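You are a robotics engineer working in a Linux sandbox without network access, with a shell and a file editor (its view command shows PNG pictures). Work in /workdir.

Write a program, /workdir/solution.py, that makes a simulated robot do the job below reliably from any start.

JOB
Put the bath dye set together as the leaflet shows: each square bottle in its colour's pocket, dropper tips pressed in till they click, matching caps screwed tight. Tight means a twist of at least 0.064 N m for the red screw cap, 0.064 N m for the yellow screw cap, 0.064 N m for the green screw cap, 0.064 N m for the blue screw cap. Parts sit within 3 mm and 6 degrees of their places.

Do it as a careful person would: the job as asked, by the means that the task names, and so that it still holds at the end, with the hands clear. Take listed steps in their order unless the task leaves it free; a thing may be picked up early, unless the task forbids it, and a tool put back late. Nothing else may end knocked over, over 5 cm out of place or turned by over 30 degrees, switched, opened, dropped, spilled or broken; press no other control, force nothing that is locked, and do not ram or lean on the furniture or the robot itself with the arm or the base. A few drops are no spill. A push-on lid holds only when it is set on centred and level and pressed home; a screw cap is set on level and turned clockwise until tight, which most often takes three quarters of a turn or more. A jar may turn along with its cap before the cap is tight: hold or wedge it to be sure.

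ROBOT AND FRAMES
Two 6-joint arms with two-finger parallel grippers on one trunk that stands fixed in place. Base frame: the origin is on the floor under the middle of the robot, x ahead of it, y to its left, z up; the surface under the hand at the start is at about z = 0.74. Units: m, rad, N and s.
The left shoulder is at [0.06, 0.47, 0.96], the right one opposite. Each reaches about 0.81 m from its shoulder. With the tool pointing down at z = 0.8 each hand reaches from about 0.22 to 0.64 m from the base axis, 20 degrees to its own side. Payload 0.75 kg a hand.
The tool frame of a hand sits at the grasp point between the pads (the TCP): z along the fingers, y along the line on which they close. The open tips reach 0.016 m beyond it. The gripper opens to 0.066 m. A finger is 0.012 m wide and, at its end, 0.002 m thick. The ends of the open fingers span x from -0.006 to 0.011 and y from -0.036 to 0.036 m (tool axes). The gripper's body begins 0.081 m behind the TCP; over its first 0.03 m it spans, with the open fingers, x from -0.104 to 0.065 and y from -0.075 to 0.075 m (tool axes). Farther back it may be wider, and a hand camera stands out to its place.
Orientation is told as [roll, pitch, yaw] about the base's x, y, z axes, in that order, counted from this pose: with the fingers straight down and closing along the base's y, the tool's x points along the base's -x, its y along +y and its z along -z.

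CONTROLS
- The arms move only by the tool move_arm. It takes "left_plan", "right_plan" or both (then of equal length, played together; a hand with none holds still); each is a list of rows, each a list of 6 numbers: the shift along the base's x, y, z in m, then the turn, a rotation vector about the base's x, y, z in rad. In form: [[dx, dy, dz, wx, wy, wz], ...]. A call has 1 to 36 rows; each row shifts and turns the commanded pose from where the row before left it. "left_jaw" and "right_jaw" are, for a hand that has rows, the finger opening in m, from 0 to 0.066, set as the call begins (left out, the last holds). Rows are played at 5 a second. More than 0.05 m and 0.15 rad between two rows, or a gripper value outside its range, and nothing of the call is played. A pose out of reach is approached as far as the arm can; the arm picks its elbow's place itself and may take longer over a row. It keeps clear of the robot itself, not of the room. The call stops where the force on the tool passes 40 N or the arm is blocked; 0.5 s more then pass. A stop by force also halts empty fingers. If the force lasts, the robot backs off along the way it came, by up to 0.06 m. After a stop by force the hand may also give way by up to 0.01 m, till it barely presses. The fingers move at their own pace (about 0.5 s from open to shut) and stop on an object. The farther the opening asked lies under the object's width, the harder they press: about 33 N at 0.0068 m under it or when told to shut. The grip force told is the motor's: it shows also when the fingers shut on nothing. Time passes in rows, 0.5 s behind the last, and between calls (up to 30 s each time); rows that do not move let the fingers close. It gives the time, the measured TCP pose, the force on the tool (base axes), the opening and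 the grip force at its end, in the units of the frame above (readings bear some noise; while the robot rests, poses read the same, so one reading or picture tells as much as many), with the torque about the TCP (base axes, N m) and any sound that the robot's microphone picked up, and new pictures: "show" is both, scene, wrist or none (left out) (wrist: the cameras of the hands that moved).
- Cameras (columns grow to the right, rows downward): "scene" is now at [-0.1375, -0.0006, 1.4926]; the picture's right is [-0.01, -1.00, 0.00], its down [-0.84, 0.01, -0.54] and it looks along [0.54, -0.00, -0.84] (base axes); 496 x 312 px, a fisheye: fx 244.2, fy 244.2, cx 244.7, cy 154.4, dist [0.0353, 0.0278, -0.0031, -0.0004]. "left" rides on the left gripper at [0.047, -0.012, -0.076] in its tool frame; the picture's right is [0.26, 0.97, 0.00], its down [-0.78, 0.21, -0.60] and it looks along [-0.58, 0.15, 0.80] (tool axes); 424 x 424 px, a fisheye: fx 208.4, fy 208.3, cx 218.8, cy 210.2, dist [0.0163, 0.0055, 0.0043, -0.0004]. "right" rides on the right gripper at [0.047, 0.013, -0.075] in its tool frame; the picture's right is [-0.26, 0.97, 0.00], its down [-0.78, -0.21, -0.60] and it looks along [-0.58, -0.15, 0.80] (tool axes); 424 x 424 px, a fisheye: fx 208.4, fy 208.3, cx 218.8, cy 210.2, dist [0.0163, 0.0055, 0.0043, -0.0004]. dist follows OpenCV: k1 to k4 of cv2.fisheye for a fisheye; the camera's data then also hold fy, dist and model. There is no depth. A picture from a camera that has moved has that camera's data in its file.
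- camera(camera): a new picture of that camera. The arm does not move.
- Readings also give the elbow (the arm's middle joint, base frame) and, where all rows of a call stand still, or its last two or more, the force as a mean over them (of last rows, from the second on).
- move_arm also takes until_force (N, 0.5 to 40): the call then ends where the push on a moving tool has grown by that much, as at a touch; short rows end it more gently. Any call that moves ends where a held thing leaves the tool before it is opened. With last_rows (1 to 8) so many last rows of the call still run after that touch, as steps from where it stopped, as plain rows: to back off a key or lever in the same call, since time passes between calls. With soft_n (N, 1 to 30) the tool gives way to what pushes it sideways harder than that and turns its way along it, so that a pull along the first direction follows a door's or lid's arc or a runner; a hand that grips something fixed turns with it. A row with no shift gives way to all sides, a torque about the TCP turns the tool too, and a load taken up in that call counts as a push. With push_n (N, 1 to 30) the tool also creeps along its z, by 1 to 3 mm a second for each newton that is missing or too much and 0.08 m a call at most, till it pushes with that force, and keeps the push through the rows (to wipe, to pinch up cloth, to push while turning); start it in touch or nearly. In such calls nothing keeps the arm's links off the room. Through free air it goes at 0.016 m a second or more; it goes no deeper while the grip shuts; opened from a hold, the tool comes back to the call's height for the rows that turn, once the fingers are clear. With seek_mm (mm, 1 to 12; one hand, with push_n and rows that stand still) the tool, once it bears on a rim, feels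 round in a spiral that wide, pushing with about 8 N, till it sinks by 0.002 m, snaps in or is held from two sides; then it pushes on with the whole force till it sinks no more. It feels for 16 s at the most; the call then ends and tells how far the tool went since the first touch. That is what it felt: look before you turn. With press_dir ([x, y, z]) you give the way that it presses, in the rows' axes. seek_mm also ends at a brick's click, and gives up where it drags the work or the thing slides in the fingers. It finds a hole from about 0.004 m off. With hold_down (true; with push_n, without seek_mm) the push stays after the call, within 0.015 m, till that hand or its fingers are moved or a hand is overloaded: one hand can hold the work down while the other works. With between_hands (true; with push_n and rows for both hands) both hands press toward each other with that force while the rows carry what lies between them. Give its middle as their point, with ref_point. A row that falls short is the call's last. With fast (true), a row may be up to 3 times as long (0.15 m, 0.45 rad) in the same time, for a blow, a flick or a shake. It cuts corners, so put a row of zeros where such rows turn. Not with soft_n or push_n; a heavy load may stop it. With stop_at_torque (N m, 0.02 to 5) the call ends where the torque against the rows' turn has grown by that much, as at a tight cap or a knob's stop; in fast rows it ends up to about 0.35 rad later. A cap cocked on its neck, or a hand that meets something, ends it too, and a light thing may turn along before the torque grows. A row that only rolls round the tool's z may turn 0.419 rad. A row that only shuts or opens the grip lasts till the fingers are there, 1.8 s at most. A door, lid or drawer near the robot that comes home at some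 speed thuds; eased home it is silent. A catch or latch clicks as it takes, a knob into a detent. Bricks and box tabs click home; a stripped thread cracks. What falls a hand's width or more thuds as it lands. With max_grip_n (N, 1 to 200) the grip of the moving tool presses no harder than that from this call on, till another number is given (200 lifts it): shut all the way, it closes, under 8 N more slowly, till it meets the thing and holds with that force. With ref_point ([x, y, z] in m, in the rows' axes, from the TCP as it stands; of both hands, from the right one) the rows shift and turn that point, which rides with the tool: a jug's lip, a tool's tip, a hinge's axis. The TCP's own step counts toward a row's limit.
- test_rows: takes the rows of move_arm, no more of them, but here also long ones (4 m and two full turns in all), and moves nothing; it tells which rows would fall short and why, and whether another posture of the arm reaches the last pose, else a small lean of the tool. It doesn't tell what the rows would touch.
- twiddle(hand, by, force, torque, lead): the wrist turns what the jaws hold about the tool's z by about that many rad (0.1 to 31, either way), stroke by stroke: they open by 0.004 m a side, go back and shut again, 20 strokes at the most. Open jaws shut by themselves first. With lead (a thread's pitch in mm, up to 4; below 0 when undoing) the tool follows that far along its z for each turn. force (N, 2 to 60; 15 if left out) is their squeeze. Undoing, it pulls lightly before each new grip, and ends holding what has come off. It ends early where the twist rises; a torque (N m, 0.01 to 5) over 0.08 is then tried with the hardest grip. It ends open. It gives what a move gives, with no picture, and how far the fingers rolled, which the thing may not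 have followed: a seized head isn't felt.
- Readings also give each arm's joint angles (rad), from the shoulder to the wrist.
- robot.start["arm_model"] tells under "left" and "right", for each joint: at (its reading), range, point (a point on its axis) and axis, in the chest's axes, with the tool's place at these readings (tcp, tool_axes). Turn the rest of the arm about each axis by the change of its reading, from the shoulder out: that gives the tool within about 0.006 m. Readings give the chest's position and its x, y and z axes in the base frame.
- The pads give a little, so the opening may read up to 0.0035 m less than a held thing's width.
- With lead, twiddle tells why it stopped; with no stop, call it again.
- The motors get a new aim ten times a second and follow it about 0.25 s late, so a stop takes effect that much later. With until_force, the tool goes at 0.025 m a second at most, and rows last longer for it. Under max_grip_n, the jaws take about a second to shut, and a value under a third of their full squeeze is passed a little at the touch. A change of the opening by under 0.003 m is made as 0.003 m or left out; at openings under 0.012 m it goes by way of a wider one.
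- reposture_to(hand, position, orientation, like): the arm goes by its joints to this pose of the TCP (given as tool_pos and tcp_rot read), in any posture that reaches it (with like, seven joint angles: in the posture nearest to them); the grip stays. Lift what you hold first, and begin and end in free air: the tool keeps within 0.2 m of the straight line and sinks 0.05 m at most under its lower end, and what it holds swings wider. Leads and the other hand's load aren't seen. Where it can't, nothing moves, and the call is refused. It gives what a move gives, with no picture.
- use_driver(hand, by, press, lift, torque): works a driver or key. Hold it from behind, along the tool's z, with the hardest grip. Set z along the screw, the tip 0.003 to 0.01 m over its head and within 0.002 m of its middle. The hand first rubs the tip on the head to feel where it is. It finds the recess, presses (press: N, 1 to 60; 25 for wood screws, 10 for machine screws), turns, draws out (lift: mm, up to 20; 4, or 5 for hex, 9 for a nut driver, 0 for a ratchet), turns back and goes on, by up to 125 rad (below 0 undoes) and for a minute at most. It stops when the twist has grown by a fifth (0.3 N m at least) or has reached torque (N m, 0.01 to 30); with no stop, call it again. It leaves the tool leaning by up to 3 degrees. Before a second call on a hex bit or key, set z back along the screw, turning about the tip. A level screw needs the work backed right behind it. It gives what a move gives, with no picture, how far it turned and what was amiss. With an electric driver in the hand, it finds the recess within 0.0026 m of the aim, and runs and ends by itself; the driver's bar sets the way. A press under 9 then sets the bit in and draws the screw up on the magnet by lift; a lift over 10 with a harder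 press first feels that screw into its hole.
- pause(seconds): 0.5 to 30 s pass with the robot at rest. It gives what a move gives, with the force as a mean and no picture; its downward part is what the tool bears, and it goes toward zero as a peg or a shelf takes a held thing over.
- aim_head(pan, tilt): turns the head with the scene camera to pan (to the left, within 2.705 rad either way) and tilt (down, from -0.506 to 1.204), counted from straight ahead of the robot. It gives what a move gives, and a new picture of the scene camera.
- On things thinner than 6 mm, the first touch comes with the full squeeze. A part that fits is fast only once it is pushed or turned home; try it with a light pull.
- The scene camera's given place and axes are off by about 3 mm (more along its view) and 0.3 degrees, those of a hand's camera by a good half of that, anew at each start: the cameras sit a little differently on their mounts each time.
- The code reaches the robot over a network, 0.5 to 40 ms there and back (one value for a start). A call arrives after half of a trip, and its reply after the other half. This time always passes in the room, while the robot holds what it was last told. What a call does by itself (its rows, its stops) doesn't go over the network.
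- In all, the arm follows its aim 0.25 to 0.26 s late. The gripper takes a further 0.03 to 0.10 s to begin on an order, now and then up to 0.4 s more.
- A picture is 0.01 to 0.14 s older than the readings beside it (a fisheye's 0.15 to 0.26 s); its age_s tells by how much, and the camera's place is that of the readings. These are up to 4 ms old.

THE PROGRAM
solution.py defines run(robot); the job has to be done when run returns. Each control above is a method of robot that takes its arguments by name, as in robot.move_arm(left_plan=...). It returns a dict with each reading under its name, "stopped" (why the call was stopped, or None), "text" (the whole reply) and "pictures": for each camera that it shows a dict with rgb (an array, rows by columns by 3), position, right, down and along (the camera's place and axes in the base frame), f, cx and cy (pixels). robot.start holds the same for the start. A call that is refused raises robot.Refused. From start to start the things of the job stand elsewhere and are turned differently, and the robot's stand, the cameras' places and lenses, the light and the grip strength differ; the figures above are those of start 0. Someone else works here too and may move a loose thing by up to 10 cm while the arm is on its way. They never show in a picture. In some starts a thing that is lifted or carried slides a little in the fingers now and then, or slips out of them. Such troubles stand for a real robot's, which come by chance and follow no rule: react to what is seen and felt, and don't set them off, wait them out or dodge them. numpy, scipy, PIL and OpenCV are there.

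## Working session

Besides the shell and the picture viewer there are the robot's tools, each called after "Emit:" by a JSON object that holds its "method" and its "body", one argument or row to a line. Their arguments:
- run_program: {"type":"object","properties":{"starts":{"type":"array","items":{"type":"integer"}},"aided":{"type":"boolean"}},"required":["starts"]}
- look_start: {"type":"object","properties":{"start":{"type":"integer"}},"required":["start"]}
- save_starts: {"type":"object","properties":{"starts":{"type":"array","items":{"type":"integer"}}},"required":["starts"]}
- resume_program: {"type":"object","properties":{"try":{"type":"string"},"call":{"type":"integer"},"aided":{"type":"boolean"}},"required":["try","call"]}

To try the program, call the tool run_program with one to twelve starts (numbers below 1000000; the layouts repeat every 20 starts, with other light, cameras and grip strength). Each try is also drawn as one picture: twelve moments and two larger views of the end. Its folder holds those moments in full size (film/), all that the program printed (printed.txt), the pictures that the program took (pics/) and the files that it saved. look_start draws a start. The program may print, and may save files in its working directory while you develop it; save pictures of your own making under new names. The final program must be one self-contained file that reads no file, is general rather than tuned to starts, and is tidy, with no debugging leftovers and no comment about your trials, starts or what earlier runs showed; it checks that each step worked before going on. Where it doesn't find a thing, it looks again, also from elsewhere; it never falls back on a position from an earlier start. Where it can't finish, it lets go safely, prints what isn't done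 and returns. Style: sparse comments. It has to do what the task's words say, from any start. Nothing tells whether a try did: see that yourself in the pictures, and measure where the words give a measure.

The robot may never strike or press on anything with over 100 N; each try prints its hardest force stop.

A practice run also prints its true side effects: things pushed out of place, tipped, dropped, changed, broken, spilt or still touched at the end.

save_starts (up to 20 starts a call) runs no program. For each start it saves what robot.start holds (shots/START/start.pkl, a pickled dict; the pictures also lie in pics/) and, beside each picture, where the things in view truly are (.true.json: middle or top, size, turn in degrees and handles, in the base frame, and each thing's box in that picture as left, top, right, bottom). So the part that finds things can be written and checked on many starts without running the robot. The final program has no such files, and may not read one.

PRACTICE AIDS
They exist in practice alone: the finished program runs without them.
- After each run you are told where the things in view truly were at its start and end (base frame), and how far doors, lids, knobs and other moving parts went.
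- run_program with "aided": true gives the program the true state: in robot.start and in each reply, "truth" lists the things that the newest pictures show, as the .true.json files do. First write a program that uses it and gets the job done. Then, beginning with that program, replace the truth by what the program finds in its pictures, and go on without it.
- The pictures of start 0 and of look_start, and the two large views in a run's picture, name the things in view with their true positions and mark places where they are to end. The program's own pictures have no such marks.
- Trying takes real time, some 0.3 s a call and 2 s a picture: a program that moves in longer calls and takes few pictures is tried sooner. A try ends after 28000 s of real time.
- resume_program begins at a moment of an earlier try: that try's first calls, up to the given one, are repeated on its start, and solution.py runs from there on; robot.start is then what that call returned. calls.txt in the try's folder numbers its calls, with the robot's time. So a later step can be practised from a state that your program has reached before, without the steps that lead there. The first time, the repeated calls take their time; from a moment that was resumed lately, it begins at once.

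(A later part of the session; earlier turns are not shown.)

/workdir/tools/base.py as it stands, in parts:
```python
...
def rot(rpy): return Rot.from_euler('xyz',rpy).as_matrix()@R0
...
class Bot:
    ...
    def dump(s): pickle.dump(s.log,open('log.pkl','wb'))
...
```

```bash
cd /workdir && python3 -c "import matplotlib; print(matplotlib.__version__)"; cat > tools/kin.py <<'E'
import numpy as np
from scipy.spatial.transform import Rotation as Rot
J=[0,1,3,4,5,6]
def rv(w): return cv2.Rodrigues(np.asarray(w,float))[0]
import cv2
def lg(R): return cv2.Rodrigues(R)[0].ravel()
class Kin:
    def __init__(s,m,chest=(0,0,0.96)):
        s.q0=np.array(m['at'])[J]; s.pt=np.array(m['point'])[J]+chest; s.ax=np.array(m['axis'])[J]
        s.ax/=np.linalg.norm(s.ax,axis=1)[:,None]
        s.p=np.array(m['tcp'])+chest; u,_,v=np.linalg.svd(np.array(m['tool_axes']).T); s.R=u@v
    def fk(s,q):
        R=np.eye(3);t=np.zeros(3);A=[];P=[]
        for i in range(6):
            A.append(R@s.ax[i]);P.append(R@s.pt[i]+t)
            Q=rv(s.ax[i]*(q[i]-s.q0[i])); t=t+R@(s.pt[i]-Q@s.pt[i]); R=R@Q
        p=R@s.p+t; A=np.array(A)
        return p,R@s.R,np.vstack([np.cross(A,p-np.array(P)).T,A.T])
    def ik(s,p,R,q):
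        q=np.array(q,float)
        for _ in range(30):
            a,B,Jm=s.fk(q); e=np.r_[p-a,lg(R@B.T)]
            if np.abs(e).max()<1e-7: break
            d=np.linalg.solve(Jm,e); q+=d*min(1,0.3/np.abs(d).max())
        return q
E
cat > tools/a1.py <<'E'
import sys,pickle; sys.path.insert(0,'tools')
from kin import *; from base import rot
L=pickle.load(open('runs/005_start10/log.pkl','rb')); st=pickle.load(open('shots/10/start.pkl','rb'))
np.set_printoptions(suppress=True,linewidth=200,precision=1)
for H in ('left','right'):
    K=Kin(st['arm_model'][H]); prev=None; E=[]
    for i,(h,c,l) in enumerate(L):
        if h!=H: continue
        qr=np.array(l[h+'_joint angles'])[J]; p=np.array(l[h+'_tool_pos']);R=rot(l[h+'_tcp_rot'])
        a,B,Jm=K.fk(qr); q=K.ik(p,R,qr); qc=K.ik(*c,qr)
        tau=Jm.T@np.r_[l[h+'_force'],l[h+'_moment']]
        if prev is not None and (H=='left' and i<125 and (i<14 or i>24) and not 62<i<98): print(i,'fk',(a-p)*1e3,'dqc',(qc-prev[0])*1e3,'dq',(q-prev[1])*1e3,'err',(q-qc)*1e3,'tau',tau)
        prev=qc,q
E
python3 tools/a1.py
```

```text
1 fk [ 0.4  0.  -0.1] dqc [  11.1  238.6  -81.1   99.1 -229.   221.4] dq [   4.9  231.5  -31.7   95.3 -257.7  220.9] err [ -5.7 -37.4  62.9  -4.8 -23.2  -3.9] tau [ 0.   1.   2.3 -0.1  1.5 -0. ]
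2 fk [0.  0.  0.1] dqc [ -96.1 -298.9  366.  -135.8  106.6 -593.5] dq [ -97.7 -254.4  316.9 -120.2  127.  -596.3] err [-7.3  7.  13.8 10.8 -2.9 -6.8] tau [-0.4 -0.3 -2.1 -0.2 -1.4 -0. ]
3 fk [ 0.  -0.4  0.6] dqc [  -9.4 -231.9  361.6   65.3 -267.5  -22. ] dq [  -3.2 -240.1  356.5   60.3 -256.6  -17.3] err [-1.1 -1.1  8.7  5.8  8.  -2.1] tau [-0.4 -0.2 -1.8 -0.1 -1.   0. ]
4 fk [-0.2 -0.2 -0. ] dqc [ 113.   132.  -238.2  -59.9  158.3  725.1] dq [ 118.3  106.7 -221.5  -73.8  140.3  734.7] err [  4.2 -26.4  25.5  -8.2 -10.    7.6] tau [-0.2  0.4  1.9  0.   1.1  0.1]
5 fk [-0.4 -0.3 -0.4] dqc [-141.6  121.2 -197.4  -15.7   65.9 -654.6] dq [-142.6  122.  -195.8   -1.7   69.  -662.4] err [  3.1 -25.5  27.1   5.9  -6.9  -0.2] tau [-0.2  0.4  1.7 -0.   1.1  0. ]
6 fk [ 0.1  0.1 -0.4] dqc [ 48.4 121.  -95.6 126.5  -3.9 478. ] dq [ 42.8 117.7 -84.9 114.7  -7.6 478.8] err [ -2.6 -28.8  37.8  -6.  -10.5   0.7] tau [ 0.1  0.4  1.9 -0.1  1.3 -0. ]
7 fk [-0.1  0.3  0.2] dqc [  89.6 -107.7  182.4 -122.  -105.3 -183.9] dq [  89.4  -66.   156.2 -114.2  -98.2 -179.7] err [-2.8 13.  11.5  1.8 -3.4  4.9] tau [-0.1 -0.1 -2.1  0.  -1.3  0.1]
8 fk [-0.6  0.3 -0.4] dqc [ -29.1  313.2 -651.9  138.6  292.6  173.2] dq [ -22.7  274.1 -618.1  131.3  273.2  169.5] err [  3.7 -26.1  45.3  -5.5 -22.7   1.3] tau [ 0.5  1.6  2.7 -0.   1.6 -0. ]
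9 fk [-0.1  0.4 -0.2] dqc [ -68.2 -507.  1073.2 -143.9 -585.9 -224.4] dq [ -65.7 -478.6 1037.5 -136.6 -559.5 -216.2] err [6.2 2.3 9.5 1.8 3.7 9.4] tau [-0.1  0.3 -1.3  0.  -0.8  0. ]
10 fk [-0.2 -0.3  0.2] dqc [ 124.6  532.9 -948.1   15.7  428.6 -112.6] dq [ 109.   502.8 -902.    19.7  390.1 -124.3] err [ -9.4 -27.8  55.7   5.8 -34.8  -2.3] tau [-0.8  0.9  2.3 -0.3  1.5  0. ]
11 fk [ 0.1 -0.2  0.2] dqc [ -37.9 -119.2   30.8  141.2  150.2   96. ] dq [-28.4 -75.    1.9 132.7 162.2  94.9] err [  0.1  16.4  26.7  -2.7 -22.8  -3.4] tau [-0.  -0.3 -2.1  0.  -1.8 -0. ]
12 fk [-0.1 -0.1 -0.1] dqc [ -20.  -347.1  505.8  -21.9 -123.5   51.6] dq [ -15.  -356.5  493.4  -18.  -105.3   58. ] err [ 5.1  7.  14.4  1.2 -4.5  3.1] tau [ 0.6  0.3 -1.5  0.3 -1.2 -0. ]
13 fk [-0.  -0.4  0.3] dqc [   5.9   73.6 -138.6 -132.6  102.2  203.4] dq [   0.5   36.9 -120.6 -130.5   97.1  201.8] err [ -0.2 -29.8  32.3   3.3  -9.6   1.4] tau [-0.5  0.8  2.1 -0.1  1.1 -0. ]
25 fk [-0.2 -0.4  0.3] dqc [ 135.   321.9 -660.4   84.5  360.4 1078.9] dq [ 141.3  285.5 -617.5   50.1  318.3 1114.5] err [ -0.9 -26.1  40.4  -4.4 -24.9   2.7] tau [-0.  -0.1  1.5  0.   1.1  0. ]
26 fk [-0.1 -0.4  0.3] dqc [-5.1  5.3 -9.6 -0.   4.3 -5.1] dq [  0.    8.4 -16.5   0.7  10.8  -0.3] err [  4.2 -23.   33.5  -3.6 -18.4   7.5] tau [-0.1  0.5  1.9 -0.   1.2 -0. ]
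27 fk [ 0.1 -0.1  0. ] dqc [-5.   5.4 -9.8 -0.   4.4 -5. ] dq [ -3.7   5.  -11.1  -1.8   5.   -5.1] err [  5.4 -23.4  32.1  -5.4 -17.7   7.4] tau [ 0.1  0.6  2.   0.   1.3 -0. ]
28 fk [-0.6 -0.5 -0.1] dqc [-5.   5.5 -9.9 -0.   4.4 -5. ] dq [ -9.2   5.6 -11.6   1.9   6.9 -10. ] err [  1.2 -23.2  30.5  -3.5 -15.2   2.5] tau [0.  0.5 1.9 0.  1.2 0. ]
29 fk [-0.2  0.5 -0.4] dqc [ -5.    5.6 -10.1  -0.    4.5  -5. ] dq [-4.3  5.3 -8.7  0.   3.5 -4.3] err [  1.9 -23.5  31.8  -3.5 -16.3   3.1] tau [-0.   0.7  2.1 -0.   1.3  0. ]
30 fk [-0.2 -0.2  0.1] dqc [ -4.9   5.7 -10.2  -0.    4.6  -4.9] dq [ -3.1   4.3 -11.   -1.8   5.6  -2.5] err [  3.7 -24.8  31.1  -5.2 -15.3   5.5] tau [0.3 0.7 2.2 0.1 1.4 0.1]
31 fk [ 0.2 -0.1 -0.2] dqc [ -4.9   5.7 -10.4  -0.    4.7  -4.9] dq [-4.4  3.8 -7.6  0.   3.8 -2.4] err [  4.3 -26.8  33.9  -5.2 -16.2   8.1] tau [ 0.4  0.4  1.8  0.2  1.2 -0. ]
32 fk [-0.   0.  -0.2] dqc [ 4.9 -5.7 10.4  0.  -4.7  4.9] dq [-0.2  0.2 -0.3  0.   0.1 -0.2] err [ -0.8 -20.8  23.1  -5.2 -11.4   3. ] tau [-0.1  0.2  0.7 -0.   0.4  0. ]
33 fk [-0.3  0.1 -0.3] dqc [ 4.9 -5.7 10.2  0.  -4.6  4.9] dq [ 0.  -0.1  6.9  1.8 -5.7 -0.6] err [ -5.7 -15.3  19.8  -3.4 -12.5  -2.5] tau [-0.4 -1.2 -1.3 -0.1 -0.4 -0. ]
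34 fk [-0.4 -0.4 -0.1] dqc [ 5.  -5.6 10.1  0.  -4.5  5. ] dq [ 5.8 -0.7 13.7 -1.4 -5.5  6.3] err [ -4.9 -10.4  23.4  -4.8 -13.5  -1.2] tau [ 0.4 -0.3 -0.5  0.1 -0.3 -0. ]
35 fk [ 0.2  0.  -0.1] dqc [ 5.  -5.5  9.9  0.  -4.4  5. ] dq [ 6.6  0.8  5.8 -0.3  1.5  6.7] err [-3.3 -4.1 19.3 -5.1 -7.5  0.5] tau [-0.5 -0.4 -1.2 -0.2 -0.7 -0. ]
36 fk [ 0.1  0.3 -0.3] dqc [ 5.  -5.4  9.8  0.  -4.4  5. ] dq [ 6.3 -0.8  9.7  2.  -4.2  6.5] err [-2.1  0.5 19.2 -3.1 -7.4  2. ] tau [-0.4 -0.6 -1.8 -0.2 -1.1 -0. ]
37 fk [ 0.4 -0.   0.5] dqc [ 5.1 -5.3  9.6  0.  -4.3  5.1] dq [ 3.7 -0.8 14.5 -1.1 -6.2  5.1] err [-3.5  5.1 24.1 -4.2 -9.3  2.1] tau [ 0.2 -0.4 -2.1  0.  -1.4 -0. ]
38 fk [-0.1 -0.4  0.3] dqc [ 5.1 -5.2  9.4  0.  -4.2  5.1] dq [ 5.5 -1.2  8.3  0.9 -4.4  5.1] err [-3.1  9.1 23.  -3.4 -9.5  2.1] tau [ 0.2 -0.5 -2.   0.1 -1.2  0. ]
39 fk [-0.3  0.1 -0.1] dqc [ 5.1 -5.2  9.3  0.  -4.1  5.1] dq [ 4.   0.2  3.4  0.4 -2.1  1.8] err [-4.2 14.5 17.  -2.9 -7.5 -1.2] tau [ 0.  -0.2 -1.9 -0.  -1.3 -0. ]
40 fk [-0.2 -0.6  0.1] dqc [ 5.2 -5.1  9.1  0.  -4.1  5.2] dq [ 4.6 -2.5  4.9 -1.  -0.7  5. ] err [-4.8 17.1 12.8 -3.9 -4.1 -1.4] tau [-0.1 -0.  -1.9 -0.1 -1.4 -0. ]
41 fk [ 0.1  0.4 -0.2] dqc [ 5.2 -5.   9.   0.  -4.   5.2] dq [ 4.6 -5.6  9.1  0.2 -3.5  5.6] err [-5.3 16.5 12.9 -3.8 -3.6 -1. ] tau [-0.5 -0.6 -2.3 -0.2 -1.4  0. ]
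42 fk [0.2 0.1 0.1] dqc [ 5.2 -5.   8.9  0.  -3.9  5.2] dq [ 6.7 -7.7 14.2  0.3 -8.8  6.6] err [-3.8 13.8 18.3 -3.4 -8.5  0.4] tau [-0.3 -0.4 -2.  -0.2 -1.3 -0. ]
43 fk [-0.1 -0.3  0.1] dqc [ 5.3 -4.9  8.7  0.  -3.8  5.3] dq [ 3.  -5.3  7.8  0.1 -2.5  3. ] err [-6.1 13.3 17.4 -3.4 -7.1 -1.9] tau [ 0.  -0.3 -2.1  0.  -1.4 -0. ]
44 fk [-0.1 -0.2 -0.1] dqc [-5.3  4.9 -8.7 -0.   3.8 -5.3] dq [ 0.1 -0.  -0.7  0.   0.7  0.1] err [ -0.7   8.4  25.4  -3.4 -10.2   3.5] tau [ 0.6  0.5 -0.3  0.2 -0.4 -0. ]
45 fk [ 0.4  0.  -0. ] dqc [-5.2  5.  -8.9 -0.   3.9 -5.2] dq [-3.   0.6 -2.9  0.4  1.4 -4.2] err [  1.5   4.   31.4  -2.9 -12.7   4.5] tau [-0.2  0.6  0.8 -0.1  0.3  0. ]
46 fk [ 0.3  0.3 -0.1] dqc [-5.2  5.  -9.  -0.   4.  -5.2] dq [ -4.6  -0.1 -10.1  -0.6   3.   -4.4] err [  2.   -1.1  30.2  -3.5 -13.7   5.4] tau [0.2 1.1 1.4 0.1 0.5 0. ]
47 fk [ 0.2  0.2 -0.2] dqc [-5.2  5.1 -9.1 -0.   4.1 -5.2] dq [-5.2 -1.3 -9.  -0.1  4.4 -5.1] err [  2.   -7.5  30.4  -3.6 -13.3   5.4] tau [0.8 1.1 1.6 0.3 0.7 0. ]
48 fk [0.2 0.5 0. ] dqc [-5.1  5.2 -9.3 -0.   4.1 -5.1] dq [-3.6  1.2 -8.3 -0.2  3.5 -3.5] err [  3.5 -11.5  31.4  -3.9 -13.9   7. ] tau [0.1 1.  1.9 0.  1.  0. ]
49 fk [-0.1  0.1 -0.1] dqc [-5.1  5.2 -9.4 -0.   4.2 -5.1] dq [-7.4  0.2 -5.9  1.1  3.9 -7.8] err [  1.2 -16.5  35.   -2.8 -14.3   4.3] tau [-0.3  1.2  1.9 -0.1  0.9  0. ]
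50 fk [-0.4  0.2 -0.4] dqc [-3.1 -8.6 15.5  0.  -6.9 -3.1] dq [-2.3  0.4 -1.7 -0.   1.4 -2.3] err [ 2.  -7.5 17.8 -2.8 -6.   5.1] tau [ 0.3 -1.  -1.5  0.1 -0.6  0. ]
51 fk [ 0.7 -0.   0. ] dqc [-3.1 -8.5 15.3  0.  -6.8 -3.2] dq [-2.8 -1.  12.2  0.8 -4.9 -3.1] err [ 2.4  0.1 14.7 -2.  -4.2  5.1] tau [-0.  -0.7 -1.8 -0.  -1.  -0. ]
52 fk [-0.3 -0.  -0.2] dqc [-3.2 -8.4 15.1  0.  -6.7 -3.2] dq [-2.2  0.4 15.4 -1.3 -8.2 -2.7] err [ 3.4  8.9 15.  -3.2 -5.7  5.6] tau [ 0.2 -0.3 -1.8  0.1 -1.2 -0. ]
53 fk [ 0.2 -0.  -0.3] dqc [-3.2 -8.3 14.9  0.  -6.5 -3.2] dq [-3.3 -2.5 13.1  0.2 -3.4 -3.4] err [ 3.3 14.6 13.2 -3.  -2.6  5.4] tau [-0.1 -0.1 -2.1 -0.1 -1.4 -0. ]
54 fk [-0.4 -0.4 -0.3] dqc [-3.2 -8.2 14.7  0.  -6.4 -3.3] dq [-3.3 -8.4 16.2 -0.1 -7.8 -3.2] err [ 3.3 14.5 14.8 -3.1 -4.   5.4] tau [ 0.3 -0.4 -2.2  0.1 -1.4  0. ]
55 fk [ 0.  -0.4  0.6] dqc [-3.3 -8.2 14.5  0.  -6.3 -3.3] dq [-2.3 -7.  13.7 -0.1 -6.7 -2.3] err [ 4.3 15.6 14.  -3.2 -4.3  6.5] tau [ 0.1  0.2 -1.8  0.1 -1.4  0. ]
56 fk [-0.6  0.1 -0.1] dqc [  3.3   8.2 -14.5  -0.    6.3   3.3] dq [-0.6 -0.1 -2.4 -0.   2.5 -0.6] err [ 0.4  7.4 26.1 -3.2 -8.2  2.6] tau [ 0.2  1.1  0.7  0.1 -0.1  0. ]
57 fk [-0.  -0.3  0.1] dqc [  3.2   8.2 -14.7  -0.    6.4   3.3] dq [  0.6  -0.5 -10.2  -0.2   3.5   1.7] err [ -2.2  -1.4  30.6  -3.4 -11.1   1.1] tau [0.2 1.1 1.5 0.1 0.6 0. ]
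58 fk [-0.6  0.  -0.4] dqc [  3.2   8.3 -14.9  -0.    6.5   3.2] dq [  1.7   0.  -14.   -1.1   6.3   3.2] err [ -3.7  -9.7  31.4  -4.5 -11.4   1. ] tau [0.  1.  1.7 0.  0.8 0. ]
59 fk [-0.1 -0.2 -0.1] dqc [  3.2   8.4 -15.1  -0.    6.7   3.2] dq [  5.6  -0.5 -11.9   0.4   4.3   6.4] err [ -1.3 -18.6  34.6  -4.1 -13.7   4.2] tau [-0.   0.9  1.7 -0.   0.9 -0. ]
60 fk [-0.3 -0.5 -0.4] dqc [  3.1   8.5 -15.3  -0.    6.8   3.2] dq [  0.9   1.  -17.2   1.2   8.7  -0.6] err [ -3.6 -26.1  32.7  -2.9 -11.8   0.5] tau [-0.5  0.6  2.  -0.2  1.2  0. ]
61 fk [-0.5  0.2 -0.7] dqc [  3.1   8.6 -15.5  -0.    6.9   3.1] dq [  3.6   8.1 -15.2  -0.6   7.9   3.8] err [ -3.1 -26.6  33.   -3.5 -10.7   1.2] tau [-0.3  0.5  2.  -0.1  1.3 -0. ]
62 fk [0.4 0.1 0.4] dqc [  3.1   8.7 -15.7  -0.    7.    3.1] dq [  3.2   8.9 -13.7   0.5   4.    3. ] err [ -2.9 -26.5  35.1  -2.9 -13.8   1.1] tau [-0.5  0.8  2.2 -0.2  1.2  0. ]
98 fk [ 0.1 -0.4  0.4] dqc [ 26.    3.3  24.5 -17.7 -26.3  45.1] dq [ 19.4  -0.1   5.5  -8.  -15.6  36.7] err [-7.4 -5.3 14.5  6.6 -2.6 -6.1] tau [-0.2 -0.6 -1.4 -0.1 -0.7 -0. ]
99 fk [ 0.1 -0.   0.1] dqc [-36.3   7.4 -69.4  26.2  34.4 -62.6] dq [-23.9  -0.4 -52.3  17.5  23.7 -48.6] err [  5.  -13.1  31.6  -2.2 -13.3   7.8] tau [ 0.1  0.8  1.8  0.   1.  -0. ]
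100 fk [-0.5 -0.3 -0.1] dqc [  3.1 -56.6 107.2 -15.2 -41.4  34.6] dq [ -0.7 -25.9  89.9  -8.6 -33.7  24.5] err [ 1.1 17.6 14.3  4.4 -5.7 -2.3] tau [-0.2 -0.4 -2.2 -0.1 -1.4 -0. ]
101 fk [ 0.  -0.3  0.4] dqc [   4.1   76.2 -105.7  -20.3   65.6  -29.8] dq [  0.2  33.5 -86.  -20.9  56.9 -26.4] err [ -2.8 -25.1  33.9   3.8 -14.4   1.2] tau [-0.4  0.7  1.8 -0.1  1.1  0. ]
102 fk [-0.2  0.5 -0.4] dqc [-19.2 -13.6   1.8  34.4  29.5   2.7] dq [-12.7   3.8  -6.4  26.8  32.5   0.4] err [  3.7  -7.8  25.8  -3.8 -11.4  -1.2] tau [0.1 0.2 1.  0.  0.6 0. ]
103 fk [-0.2 -0.3  0.7] dqc [ 13.3  31.3 -20.   -2.  -32.6 -20.7] dq [  4.8  17.7 -11.4   0.7 -26.7 -16.2] err [ -4.9 -21.4  34.3  -1.1  -5.5   3.4] tau [-0.3  0.9  2.3 -0.1  1.6  0. ]
104 fk [ 0.  -0.3  0.3] dqc [ 11.2 -80.3 115.  -25.2 -55.8  42.3] dq [  9.1 -47.7 104.9 -19.2 -57.9  33.7] err [-7.  11.2 24.2  5.  -7.7 -5.2] tau [-0.4  0.  -1.8 -0.1 -1.3 -0. ]
105 fk [-0.2 -0.4  0.6] dqc [ 16.2  37.7 -97.2 -10.   54.2  33.3] dq [ 15.8   4.2 -87.  -12.5  42.7  34.3] err [ -7.4 -22.3  34.3   2.4 -19.2  -4.2] tau [-0.3  0.6  2.  -0.   1.2  0. ]
106 fk [-0.4 -0.5 -0. ] dqc [-44.    4.6  38.6  50.2 -42.2 -96. ] dq [-40.6   2.3  28.6  49.1 -39.3 -95.2] err [ -4.  -24.6  24.4   1.3 -16.2  -3.4] tau [ 0.  -1.7 -1.4  0.  -0.2  0. ]
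107 fk [-0.3  0.2 -0.7] dqc [ 15.4 -40.   25.8  -6.2   1.9  50.7] dq [12.3 -0.3 14.3 -7.3  7.5 51.1] err [ -7.1  15.1  12.9   0.2 -10.7  -3.1] tau [-0.3 -0.2 -2.  -0.  -1.5  0. ]
108 fk [-0.2 -0.1  0. ] dqc [ 34.5  36.5  -0.8 -44.8 -14.3  30.8] dq [ 37.   -1.4   3.5 -45.4  -8.1  33.5] err [ -4.6 -22.8  17.2  -0.3  -4.5  -0.3] tau [ 0.2 -0.6 -0.5  0.1 -0.1  0. ]
109 fk [ 0.1 -0.1 -0.1] dqc [-41.2  17.3 -91.8  43.  102.2 -73.1] dq [-38.3  21.  -82.7  44.5  94.3 -73.6] err [ -1.7 -19.1  26.3   1.2 -12.4  -0.8] tau [ 0.5  0.8  2.4  0.2  1.5 -0. ]
110 fk [0.2 0.1 0.4] dqc [ 41.6 -18.2  35.5 -17.  -37.7  49.2] dq [ 35.3  -1.1  22.3 -14.  -29.3  41.7] err [-8.  -2.  13.1  4.3 -4.  -8.3] tau [-0.2 -0.4 -1.5 -0.1 -1.   0. ]
111 fk [-0.  -0.4  0.9] dqc [-27.7   4.5   3.1   6.3 -16.2   7.8] dq [-17.2  -0.1   1.8  -1.9 -12.2  11.5] err [ 2.5 -6.5 11.8 -3.9 -0.  -4.6] tau [ 0.2  0.3  0.6  0.   0.4 -0. ]
112 fk [-0.3  0.2  0.1] dqc [ 18.9 -10.   54.9 -11.9 -27.2  35.2] dq [ 13.3  -0.9  61.7  -6.8 -34.5  36.9] err [-3.1  2.6 18.6  1.2 -7.4 -2.9] tau [-0.2  0.1 -1.2 -0.  -0.9  0. ]
113 fk [ 0.4 -0.1 -0.1] dqc [-21.7 -39.7  27.6  28.    5.1 -55.2] dq [-16.4 -29.1  20.5  24.1   6.1 -47.7] err [ 2.1 13.1 11.5 -2.8 -6.3  4.6] tau [-0.3  0.1 -1.7 -0.1 -1.5 -0. ]
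114 fk [-0.1 -0.2 -0. ] dqc [ -1.7  42.  -22.3 -36.  -15.4  -4.8] dq [ -0.6   1.1  -6.9 -34.6  -5.6  -5.1] err [  3.2 -27.7  26.9  -1.5   3.4   4.2] tau [0.4 0.1 1.6 0.2 1.2 0. ]
115 fk [-0.1 -0.2 -0.2] dqc [-23.7   5.6 -40.3  40.8  30.6 -53. ] dq [-24.7   5.4 -41.7  41.7  23.8 -53. ] err [  2.2 -27.9  25.5  -0.5  -3.3   4.2] tau [ 0.   0.5  1.7 -0.1  1.1 -0. ]
116 fk [-0.3  0.3 -0.4] dqc [  9.6 -24.5  21.5  -0.5  -5.2  18.1] dq [-0.   0.5  9.6  0.6 -3.8  8.6] err [-7.4 -3.  13.5  0.7 -2.  -5.3] tau [-0.3 -0.3 -1.6 -0.1 -1.  -0. ]
117 fk [-0.3 -0.1 -0.5] dqc [ 24.6   0.2  18.2 -13.5 -41.9  15.5] dq [ 25.6  -1.6  24.4 -11.2 -46.8  15.1] err [-6.4 -4.7 19.6  3.  -6.9 -5.6] tau [-0.  -0.5 -1.4  0.  -0.8  0. ]
118 fk [ 0.  -0.6  0.5] dqc [-23.   28.2 -21.9   2.4  36.6  35.1] dq [-15.6   4.3  -5.6  -0.7  30.   38.8] err [  1.  -28.6  35.9  -0.1 -13.5  -1.9] tau [ 0.4  0.8  2.3  0.1  1.3 -0. ]
119 fk [-0.2  0.1  0.3] dqc [ 15.4  10.3 -78.2 -26.   72.1  10.4] dq [ 11.6   8.5 -72.6 -24.8  64.2  11.3] err [ -2.8 -30.3  41.5   1.1 -21.5  -1.1] tau [-0.1  0.4  1.7  0.   1.2 -0. ]
120 fk [-0.1 -0.1 -0.1] dqc [ -2.5 -12.3  30.1  -2.8 -38.3  -0.2] dq [ -0.5  -0.    7.4  -0.5 -26.3  -1.2] err [ -0.9 -18.   18.8   3.4  -9.4  -2.1] tau [ 0.2 -1.1 -1.2  0.1 -0.4  0. ]
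121 fk [ 0.3  0.2 -0.5] dqc [  8.    3.8  26.8  30.9 -57.2 -23.2] dq [  5.4   2.2  19.1  27.2 -45.7 -18.2] err [ -3.4 -19.7  11.   -0.3   2.1   3. ] tau [-0.5 -0.9 -0.4 -0.1  0.1  0. ]
122 fk [ 0.   0.2 -0.4] dqc [  1.    7.8   5.2 -16.9  37.6  30.9] dq [  0.7   6.    3.5 -17.7  27.3  24.2] err [ -3.8 -21.4   9.3  -1.1  -8.2  -3.7] tau [-0.2 -0.4 -0.5  0.  -0.3  0. ]
123 fk [ 0.  -0.5  0.3] dqc [-16.1   9.1 -10.8   0.5 -13.3 -16.1] dq [-11.3   4.8   3.2  -0.7 -13.  -12. ] err [  1.  -25.7  23.3  -2.3  -7.9   0.4] tau [ 0.2 -0.7 -0.5  0.1 -0.   0. ]
124 fk [-0.1  0.2 -0.1] dqc [ 11.1 -72.3  61.5  -9.8 -20.2 -11.4] dq [  1.5 -38.5  64.5  -7.2 -23.1 -15.6] err [ -8.6   8.1  26.3   0.2 -10.7  -3.8] tau [-0.3 -0.6 -2.5 -0.1 -1.6  0. ]Traceback (most recent call last):
  File "<string>", line 1, in <module>
    import matplotlib; print(matplotlib.__version__)
    ^^^^^^^^^^^^^^^^^
ModuleNotFoundError: No module named 'matplotlib'
```

```bash
cd /workdir && cat > tools/vis.py <<'E'
import numpy as np, cv2, json
from kin import rv, lg
class View:
    def __init__(s,pic):
        s.rgb=np.asarray(pic['rgb']); s.f=np.array([pic['f'],pic.get('fy',pic['f'])]); s.c=np.array([pic['cx'],pic['cy']])
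        s.k=np.array(pic.get('dist',[0,0,0,0]),float); s.p=np.array(pic['position'],float)
        u,_,v=np.linalg.svd(np.array([pic['right'],pic['down'],pic['along']],float).T); s.R=u@v
    def bend(s,t):
        t2=t*t; return t*(1+t2*(s.k[0]+t2*(s.k[1]+t2*(s.k[2]+t2*s.k[3]))))
    def pix(s,C):
        r=np.hypot(C[...,0],C[...,1])+1e-12
        return C[...,:2]*(s.bend(np.arctan2(r,C[...,2]))/r)[...,None]*s.f+s.c
    def project(s,P): return s.pix((np.asarray(P)-s.p)@s.R)
    def rays(s,uv):
        m=(np.asarray(uv,float)-s.c)/s.f; d=np.hypot(m[...,0],m[...,1])+1e-12
        g=np.linspace(0,1.7,400); t=np.interp(d,s.bend(g),g)
        return np.concatenate([m*(np.sin(t)/d)[...,None],np.cos(t)[...,None]],-1)@s.R.T
    def on_plane(s,uv,z):
        r=s.rays(uv); return s.p+r*((z-s.p[2])/r[...,2])[...,None]
    def sample(s,P,img=None):
        uv=s.project(P).astype(np.float32)
        return cv2.remap(s.rgb if img is None else img,uv[...,0],uv[...,1],cv2.INTER_CUBIC)
def load(path):
    d=json.load(open(path[:-4]+'.json')); d['rgb']=cv2.imread(path)[...,::-1].copy(); return View(d)
def rz(a): return rv([0,0,a])
E
cat > tools/a2.py <<'E'
import sys,pickle; sys.path.insert(0,'tools')
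from vis import *
from scipy.optimize import least_squares
v=load('runs/003_start0/pics/009_left.png')
# corners read off the 2x flipped montage
m=np.array([(190,1425-848),(667,1581-848),(686,1430-848)],float)
lab={'r':(256,1433),'y':(368,1481),'g':(492,1523),'b':(609,1545)}
def uv(a): a=np.array(a,float); return 423-(a-0.5)/2
c=np.array([.378,.127,.774]); Ro=rz(np.radians(-88))
P=np.array([[-.13,-.042,0],[.13,-.042,0],[.13,.042,0]])
obs=uv(m)
obs2=uv([(x,y-848) for x,y in lab.values()]); 
def res(x):
    R=rv(x[:3])@Ro; t=c+x[3:6]
    Q=np.array([[(i-1.5)*x[6],x[7],0] for i in range(4)])
    return np.r_[(v.project(P@R.T+t)-obs).ravel(),(v.project(Q@R.T+t)-obs2).ravel()]
r=least_squares(res,[0,0,0,0,0,0,.06,-.025]); print(r.x,np.degrees(r.x[:3]),r.fun)
R=rv(r.x[:3])@Ro;t=c+r.x[3:6]
X,Y=np.meshgrid(np.arange(-.15,.15,.0002),np.arange(.06,-.06,-.0002))
im=v.sample(np.stack([X,Y,0*X],-1)@R.T+t)
for x in range(0,1500,50): cv2.line(im,(x,0),(x,10),(0,0,255),1)
cv2.imwrite('view/a.png',im[...,::-1])
E
python3 tools/a2.py
```

```text
[ 0.00926189 -0.02383041 -0.1122218   0.00108353 -0.01496883 -0.00178788
  0.06179583 -0.02932757] [ 0.53066705 -1.36538186 -6.42983566] [ 0.23278968 -0.10948999  0.13110397  0.13294059  0.05600562  0.1044714
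 -0.18165309 -0.25034253 -0.00610945  0.06009926 -0.02871912  1.09278633
 -0.1804652  -1.07911277]
```

View /workdir/view/a.png

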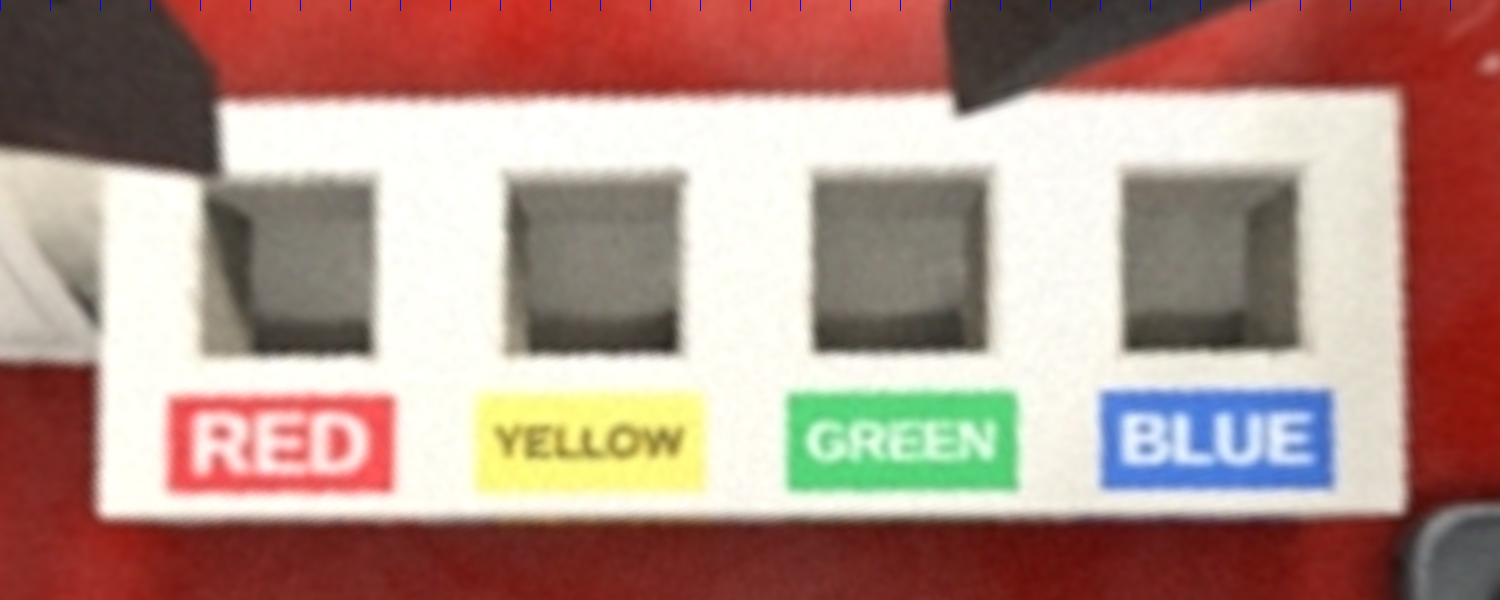

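```bash
cd /workdir && cat >> tools/vis.py <<'E'
def rect(cx,cy,w,h,z=0,step=0.003,trim=0.003):
    """points, tangents, outward normals"""
    P=[];T=[];N=[]
    for n,a,b in (((1,0),w,h),((0,1),h,w),((-1,0),w,h),((0,-1),h,w)):
        n=np.array([*n,0.]); t=np.array([-n[1],n[0],0]); m=max(2,int((b-2*trim)/step)+1)
        for s in np.linspace(-b/2+trim,b/2-trim,m): P.append([cx,cy,z]+n*a/2+t*s);T.append(t);N.append(n)
    return np.array(P),np.array(T),np.array(N)
def search(v,P,T,N,W,rng,img=None):
    uv=v.project(P); t=v.project(P+T*1e-4)-uv; n=np.stack([-t[:,1],t[:,0]],1); n/=np.linalg.norm(n,axis=1)[:,None]+1e-12
    n*=np.sign(((v.project(P+N*1e-4)-uv)*n).sum(1))[:,None]
    s=np.arange(-rng-1,rng+1.01,0.5); tt=np.stack([n[:,1],-n[:,0]],1)
    im=v.rgb.astype(np.float32) if img is None else img
    pr=0
    for o in (-1,0,1):
        q=(uv[:,None]+n[:,None]*s[None,:,None]+o*tt[:,None]).astype(np.float32)
        pr=pr+cv2.remap(im,q[...,0],q[...,1],cv2.INTER_LINEAR)/3
    pr=(pr*W[:,None]).sum(2); g=(pr[:,3:]-pr[:,:-3])/1.5; sm=(s[3:]+s[:-3])/2
    k=np.argmax((g*np.exp(-0.5*(sm/(rng+0.5))**2))[:,1:-1],1)+1; i=np.arange(len(P))
    a,b,c=g[i,k-1],g[i,k],g[i,k+1]
    d=sm[k]+0.5*np.clip((a-c)/(2*np.minimum(a-2*b+c,-1e-6)),-1,1)
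    ok=(b>=a)&(b>=c)&(uv.min(1)>4)&(uv[:,0]<im.shape[1]-4)&(uv[:,1]<im.shape[0]-4)
    return uv+n*d[:,None],n,b*ok
E
cat > tools/a3.py <<'E'
import sys,pickle; sys.path.insert(0,'tools')
from vis import *; from kin import *; from base import rot
from scipy.optimize import least_squares
np.set_printoptions(suppress=True,linewidth=200,precision=2)
G0=np.array([.062,.0355,.0355,.008,.046,.020,-.028,.26,.084])
def model(g):
    parts=[(rect(0,0,.26,.084),(0,-.5,-.5),0)]
    for i in range(4):
        parts.append((rect((i-1.5)*.062,.008,.0355,.0355),(.33,.33,.33),1))
        parts.append((rect((i-1.5)*.062,-.028,.046,.02),[(0,.5,.5),(0,0,1),(1,0,0),(1,0,0)][i],2))
    P,T,N=[np.vstack([p[0][k] for p in parts]) for k in range(3)]
    W=np.vstack([np.tile(p[1],(len(p[0][0]),1)) for p in parts]); kind=np.concatenate([[p[2]]*len(p[0][0]) for p in parts])
    i=np.clip(np.round(P[:,0]/.062+1.5),0,3)-1.5; d=g-G0; P=P.copy()
    P[kind>0,0]+=i[kind>0]*d[0]
    for k,(a,b,c) in ((1,(d[1],d[2],d[3])),(2,(d[4],d[5],d[6])),(0,(d[7],d[8],0))):
        m=kind==k; P[m]+=N[m]*[a/2,b/2,0]+[0,c,0]
    return P,T,N,W,kind
def labels(v):
    hsv=cv2.cvtColor(v.rgb,cv2.COLOR_RGB2HSV).astype(int); out={}
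    for k,(lo,hi) in {1:(22,35),2:(55,80),3:(100,120)}.items():
        m=((hsv[...,0]>=lo)&(hsv[...,0]<=hi)&(hsv[...,1]>90)&(hsv[...,2]>90)).astype(np.uint8)
        n,l,stt,c=cv2.connectedComponentsWithStats(cv2.morphologyEx(m,cv2.MORPH_CLOSE,np.ones((5,5))))
        out[k]=[c[i] for i in range(1,n) if stt[i,4]>80]
    return out
def fit(v,R,t,g,rngs=(8,6,4,3,2,2)):
    P,T,N,W,kind=model(g)
    for r in rngs:
        q,n,b=search(v,P@R.T+t,T@R.T,N@R.T,W,r); ok=b>8
        f=lambda x:((v.project(P[ok]@(rv(x[:3])@R).T+t+x[3:])-q[ok])*n[ok]).sum(1)
        s=least_squares(f,np.zeros(6),loss='cauchy',f_scale=r/6,x_scale=[1,1,1,.1,.1,.1]); R=rv(s.x[:3])@R;t=t+s.x[3:]
    good=np.abs(s.fun)<0.8
    return R,t,good.sum(),s.fun[good].std(),(np.where(ok)[0][good],q[ok][good],n[ok][good])
if __name__=='__main__':
  L=pickle.load(open('runs/005_start10/log.pkl','rb')); c=np.array([.322,.069,.774]);Ro=rz(np.radians(-89))
  out=[]
  for i,(h,cm,l) in enumerate(L):
    if not l.get('pictures'): continue
    v=View(l['pictures'][h]); lb=labels(v); best=None
    Q=np.array([[(k-1.5)*.062,-.028,0] for k in range(4)])@Ro.T+c
    for ya in (-.1,0,.1):
      pr=[]
      for k in lb:
        if lb[k]:
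            e=v.project(Q[k]); j=min(lb[k],key=lambda a:np.linalg.norm(a-e))
            if np.linalg.norm(j-e)<45: pr.append((k,j))
      f=lambda x:np.r_[np.concatenate([v.project((Q[k]-c)@rv(x[:3]).T+c+x[3:])-j for k,j in pr]+[[]]),(x[:3]-[0,0,ya])/.05,x[3:]/.01]
      x=least_squares(f,np.zeros(6),loss='soft_l1').x
      r=fit(v,rv(x[:3])@Ro,c+x[3:],G0)
      if best is None or r[2]>best[2]: best=r
    R,t,n,sd,obs=best
    # correction taking read frame to true frame
    C=Ro@R.T; p=np.array(l[h+'_tool_pos']); pt=C@(p-t)+c
    print(i,h,n,'%.2f'%sd,p,'dp',(pt-p)*1e3,'dr',np.degrees(lg(C)))
    out.append((i,h,l,v,R,t,obs,n))
  pickle.dump(out,open('view/fits.pkl','wb'))
E
python3 tools/a3.py
```

```text
0 left 476 0.30 [0.32 0.06 0.94] dp [-4.73 -4.72 -0.28] dr [ 0.91 -3.11 -2.4 ]
1 left 302 0.28 [0.33 0.02 0.84] dp [-3.51 -4.47 -2.01] dr [ 0.66 -2.41 -2.89]
2 left 365 0.41 [0.32 0.14 0.87] dp [-3.65 -3.57 -0.53] dr [ 0.8  -2.78 -3.06]
3 left 281 0.35 [0.28 0.17 0.88] dp [-3.18 -3.4  -0.27] dr [ 0.86 -2.57 -3.27]
4 left 437 0.38 [0.28 0.12 0.89] dp [-3.35 -5.42 -0.43] dr [ 0.76 -2.6  -3.07]
5 left 505 0.30 [0.35 0.12 0.89] dp [-5.11 -4.57  0.27] dr [ 1.14 -3.07 -2.92]
6 left 466 0.38 [0.33 0.08 0.86] dp [-3.44 -4.13 -1.39] dr [ 0.79 -2.61 -2.95]
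7 left 343 0.41 [0.3  0.09 0.85] dp [-3.9  -4.49 -1.  ] dr [ 0.6  -2.55 -3.1 ]
8 left 503 0.29 [ 0.35 -0.    0.89] dp [-5.19 -4.15 -1.29] dr [ 0.7  -3.28 -2.36]
9 left 274 0.35 [0.29 0.18 0.83] dp [-3.77 -5.15 -0.1 ] dr [ 0.86 -2.38 -3.64]
10 left 331 0.36 [0.34 0.   0.83] dp [-3.97 -3.91 -0.69] dr [ 0.85 -2.   -2.77]
11 left 394 0.38 [0.32 0.02 0.87] dp [-5.51 -3.35 -1.81] dr [ 0.56 -3.37 -2.62]
12 left 405 0.37 [0.28 0.11 0.91] dp [-3.72 -3.11 -1.38] dr [ 0.59 -2.85 -2.88]
13 left 501 0.31 [0.31 0.11 0.92] dp [-3.64 -4.93 -0.51] dr [ 0.91 -2.75 -2.71]
14 left 477 0.33 [0.31 0.08 0.91] dp [-4.29 -4.05 -1.1 ] dr [ 0.84 -2.89 -2.75]
15 left 262 0.29 [0.35 0.2  0.83] dp [-2.36 -3.45  0.23] dr [ 0.79 -2.21 -3.51]
16 left 375 0.33 [0.29 0.2  0.91] dp [-3.8  -3.18 -0.63] dr [ 0.8  -3.02 -3.12]
17 left 338 0.33 [0.34 0.19 0.86] dp [-2.6  -3.94  0.28] dr [ 0.91 -1.8  -3.71]
18 left 246 0.37 [0.27 0.14 0.88] dp [-2.19 -4.57 -0.8 ] dr [ 1.53 -2.03 -2.3 ]
19 left 490 0.29 [0.34 0.07 0.92] dp [-5.26 -2.82 -1.25] dr [ 0.91 -3.21 -2.5 ]
20 left 463 0.35 [0.3  0.05 0.91] dp [-4.74 -3.99 -0.68] dr [ 0.5  -2.99 -2.75]
21 left 349 0.34 [ 0.35 -0.    0.84] dp [-4.09 -2.45 -1.51] dr [ 1.06 -2.86 -2.33]
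22 left 66 0.34 [0.34 0.09 0.84] dp [-31.65  11.99  40.51] dr [ -0.29 -20.92  -0.18]
23 left 357 0.23 [0.36 0.04 0.88] dp [-3.19 -1.93  0.01] dr [ 1.08 -2.96 -2.4 ]
24 left 299 0.28 [0.3  0.19 0.83] dp [-2.16 -2.5   2.86] dr [ 1.2  -0.89 -3.3 ]
25 left 417 0.38 [0.32 0.04 0.86] dp [-4.99 -4.51 -1.21] dr [ 0.69 -3.05 -2.86]
31 left 463 0.39 [0.34 0.04 0.86] dp [-3.94 -4.39 -1.11] dr [ 0.71 -2.67 -2.83]
37 left 391 0.40 [0.32 0.05 0.85] dp [-4.05 -4.8  -0.95] dr [ 0.65 -2.89 -2.96]
43 left 333 0.36 [0.3  0.05 0.85] dp [-4.46 -4.6  -1.29] dr [ 0.61 -2.87 -3.02]
49 left 393 0.40 [0.32 0.05 0.86] dp [-4.57 -4.15 -1.52] dr [ 0.71 -2.82 -2.97]
55 left 360 0.41 [0.32 0.06 0.85] dp [-4.4  -4.49 -1.26] dr [ 0.72 -2.93 -3.01]
61 left 440 0.41 [0.32 0.05 0.86] dp [-4.61 -4.15 -0.9 ] dr [ 0.59 -2.92 -2.93]
67 left 418 0.39 [0.32 0.03 0.86] dp [-4.33 -3.81 -1.32] dr [ 0.57 -2.66 -2.85]
73 left 374 0.40 [0.32 0.04 0.85] dp [-4.31 -5.15 -1.17] dr [ 0.71 -2.95 -2.93]
79 left 411 0.40 [0.32 0.05 0.86] dp [-4.6  -4.17 -1.67] dr [ 0.66 -2.97 -2.9 ]
85 left 414 0.37 [0.32 0.04 0.86] dp [-4.9  -4.62 -1.15] dr [ 0.75 -3.11 -2.85]
91 left 371 0.41 [0.32 0.04 0.85] dp [-4.33 -4.59 -1.32] dr [ 0.63 -2.7  -3.03]
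97 left 375 0.39 [0.32 0.05 0.85] dp [-4.28 -4.41 -1.26] dr [ 0.69 -2.96 -2.99]
170 right 474 0.33 [ 0.32 -0.06  0.93] dp [-2.48 -1.44  0.11] dr [-0.08  0.02  3.04]
171 right 391 0.38 [ 0.3  -0.01  0.86] dp [-0.62 -1.21  0.06] dr [-0.24  0.1   2.92]
172 right 430 0.35 [0.28 0.02 0.92] dp [-0.13 -1.32  0.76] dr [0.05 0.64 3.09]
173 right 348 0.35 [0.29 0.04 0.86] dp [-0.89 -1.99 -0.01] dr [-0.18  0.58  3.06]
174 right 380 0.40 [ 0.31 -0.04  0.87] dp [-1.33 -1.39  0.34] dr [-0.32 -0.05  2.85]
175 right 450 0.38 [ 0.29 -0.01  0.9 ] dp [-0.55 -1.41  0.01] dr [-0.12  0.31  3.09]
176 right 379 0.32 [ 0.34 -0.04  0.86] dp [-4.05 -1.51  1.05] dr [-0.   -2.14  2.88]
177 right 425 0.37 [0.3  0.03 0.88] dp [-0.89 -1.35  0.47] dr [0.05 0.43 3.09]
178 right 261 0.37 [0.27 0.   0.85] dp [ 0.09 -1.26  0.5 ] dr [-0.6   0.51  2.69]
179 right 287 0.36 [ 0.31 -0.04  0.85] dp [-0.87 -1.65  0.47] dr [-0.03  0.57  3.12]
180 right 259 0.29 [ 0.36 -0.07  0.84] dp [-0.83 -1.6   0.67] dr [0.48 0.7  3.1 ]
181 right 383 0.38 [ 0.29 -0.05  0.88] dp [-2.05 -1.54 -0.46] dr [ 0.53 -0.76  2.84]
182 right 389 0.39 [ 0.28 -0.01  0.87] dp [-0.67 -1.47  0.06] dr [-0.03  0.08  2.99]
183 right 432 0.38 [ 0.31 -0.02  0.88] dp [-1.87 -0.96 -0.16] dr [-0.24  0.23  2.84]
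184 right 494 0.31 [ 0.35 -0.03  0.9 ] dp [-1.91 -1.43  0.56] dr [-0.18 -0.11  2.97]
185 right 465 0.34 [0.35 0.02 0.85] dp [-1.28 -1.14  1.38] dr [ 0.17 -0.38  3.03]
186 right 437 0.30 [ 0.34 -0.05  0.9 ] dp [-0.74 -1.48  0.51] dr [0.05 0.4  3.04]
187 right 446 0.38 [0.32 0.03 0.9 ] dp [-1.14 -1.56  0.37] dr [-0.31  0.21  3.08]
188 right 71 0.41 [ 0.27 -0.04  0.83] dp [ 5.49 -1.43 10.61] dr [ 1.65  9.01 -0.86]
189 right 400 0.41 [0.29 0.   0.87] dp [-0.82 -1.85 -0.47] dr [-0.29 -0.02  2.92]
190 right 341 0.34 [ 0.3  -0.01  0.87] dp [-1.46 -1.92  0.64] dr [0.29 0.2  3.03]
191 right 288 0.33 [ 0.33 -0.02  0.87] dp [ 2.35 -3.12  0.85] dr [0.58 1.58 3.26]
192 right 463 0.32 [0.29 0.06 0.92] dp [ 1.02 -3.07  0.76] dr [-0.51  1.    3.09]
193 right 408 0.34 [ 0.29 -0.04  0.82] dp [ 1.27 -2.36 -0.12] dr [0.33 0.44 2.92]
194 right 128 0.31 [ 0.35 -0.01  0.83] dp [-24.88 -13.54  11.94] dr [  8.58 -21.29   2.47]
195 right 247 0.32 [ 0.32 -0.04  0.84] dp [-1.03 -1.75  0.6 ] dr [0.34 0.31 3.05]
201 right 358 0.38 [ 0.34 -0.04  0.85] dp [-0.87 -1.52  0.35] dr [0.16 0.38 3.09]
207 right 241 0.29 [ 0.32 -0.05  0.84] dp [-0.96 -1.69  0.81] dr [0.27 0.44 3.03]
213 right 229 0.37 [ 0.3  -0.05  0.84] dp [-0.61 -2.35 -0.38] dr [0.48 0.33 2.91]
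219 right 314 0.36 [ 0.32 -0.04  0.86] dp [-1.21 -1.62  0.74] dr [0.07 0.3  3.05]
225 right 330 0.30 [ 0.32 -0.03  0.86] dp [-0.99 -1.87  0.92] dr [0.02 0.53 2.98]
231 right 290 0.39 [ 0.32 -0.04  0.84] dp [-1.08 -2.03  0.58] dr [0.44 0.28 3.08]
237 right 272 0.40 [ 0.32 -0.06  0.84] dp [-1.14 -2.04  0.14] dr [ 0.5  -0.01  3.05]
243 right 301 0.30 [ 0.32 -0.04  0.86] dp [-0.77 -1.42  1.1 ] dr [-0.04  0.56  2.93]
249 right 315 0.33 [ 0.32 -0.05  0.87] dp [-0.74 -1.41  1.05] dr [0.06 0.57 2.98]
255 right 333 0.38 [ 0.32 -0.04  0.86] dp [ 0.8  -1.89  0.68] dr [0.31 1.04 3.16]
261 right 256 0.26 [ 0.32 -0.04  0.85] dp [-0.98 -1.35  1.31] dr [-0.07  0.46  2.92]
267 right 277 0.34 [ 0.32 -0.04  0.85] dp [-0.91 -1.35  1.37] dr [-0.    0.51  2.93]
```

```bash
cd /workdir && cat > tools/a4.py <<'E'
import sys,pickle; sys.path.insert(0,'tools')
from a3 import *
np.set_printoptions(suppress=True,linewidth=200,precision=2)
F=[f for f in pickle.load(open('view/fits.pkl','rb')) if f[7]>200]
g=G0.copy(); dc=np.zeros(4)
poses=[(f[4],f[5]) for f in F]
c0=[f[3].c.copy() for f in F]
for it in range(3):
    O=[]
    for k,f in enumerate(F):
        R,t,n,sd,obs=fit(f[3],*poses[k],g,(2,2)); poses[k]=(R,t); O.append((obs,sd,n))
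    print('sd',np.mean([o[1] for o in O]),np.mean([o[2] for o in O]))
    H=0;b=0
    Pg=[model(g)[0]]+[model(g+np.eye(9)[j]*1e-5)[0] for j in range(9)]
    kind=model(g)[4]; N=model(g)[2]
    for k,f in enumerate(F):
        v=f[3];R,t=poses[k];idx,q,n=O[k][0]
        r=lambda P,x=np.zeros(6):((v.project(P[idx]@(rv(x[:3])@R).T+t+x[3:])-q)*n).sum(1)
        r0=r(Pg[0]); Jp=np.array([(r(Pg[0],np.eye(6)[j]*1e-5)-r0)/1e-5 for j in range(6)]).T
        Jg=np.array([(r(Pg[j+1])-r0)/1e-5 for j in range(9)]).T*1e-3
        Jc=np.zeros((len(r0),4)); j=0 if f[1]=='left' else 2; Jc[:,j:j+2]=n
        Jb=np.array([kind[idx]==a for a in range(3)],float).T
        Jg=np.c_[Jg,Jc,Jb]; Pj=lambda M:M-Jp@np.linalg.lstsq(Jp,M,rcond=None)[0]
        Jg=Pj(Jg); H=H+Jg.T@Jg; b=b+Jg.T@Pj(r0)
    H[0,0]+=1e9
    d=-np.linalg.solve(H,b); g=g+d[:9]*1e-3; print(g*1e3,'dc',d[9:13],'bias',d[13:])
E
python3 tools/a4.py
```

```text
sd 0.34528655946692843 368.2054794520548
[ 62.    35.3   35.47   7.61  45.78  19.8  -27.78 259.16  83.71] dc [ 1.41  0.09  0.27 -1.14] bias [0.63 0.05 0.02]
sd 0.28973243151044276 386.64383561643837
[ 62.    35.29  35.43   7.5   45.69  19.79 -27.72 258.89  83.61] dc [ 1.04 -0.15 -0.75 -0.93] bias [ 0.59  0.01 -0.  ]
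sd 0.2815363022257253 384.64383561643837
[ 62.    35.26  35.37   7.48  45.69  19.79 -27.7  258.78  83.54] dc [ 1.   -0.12 -0.89 -0.89] bias [ 0.6   0.02 -0.01]
```

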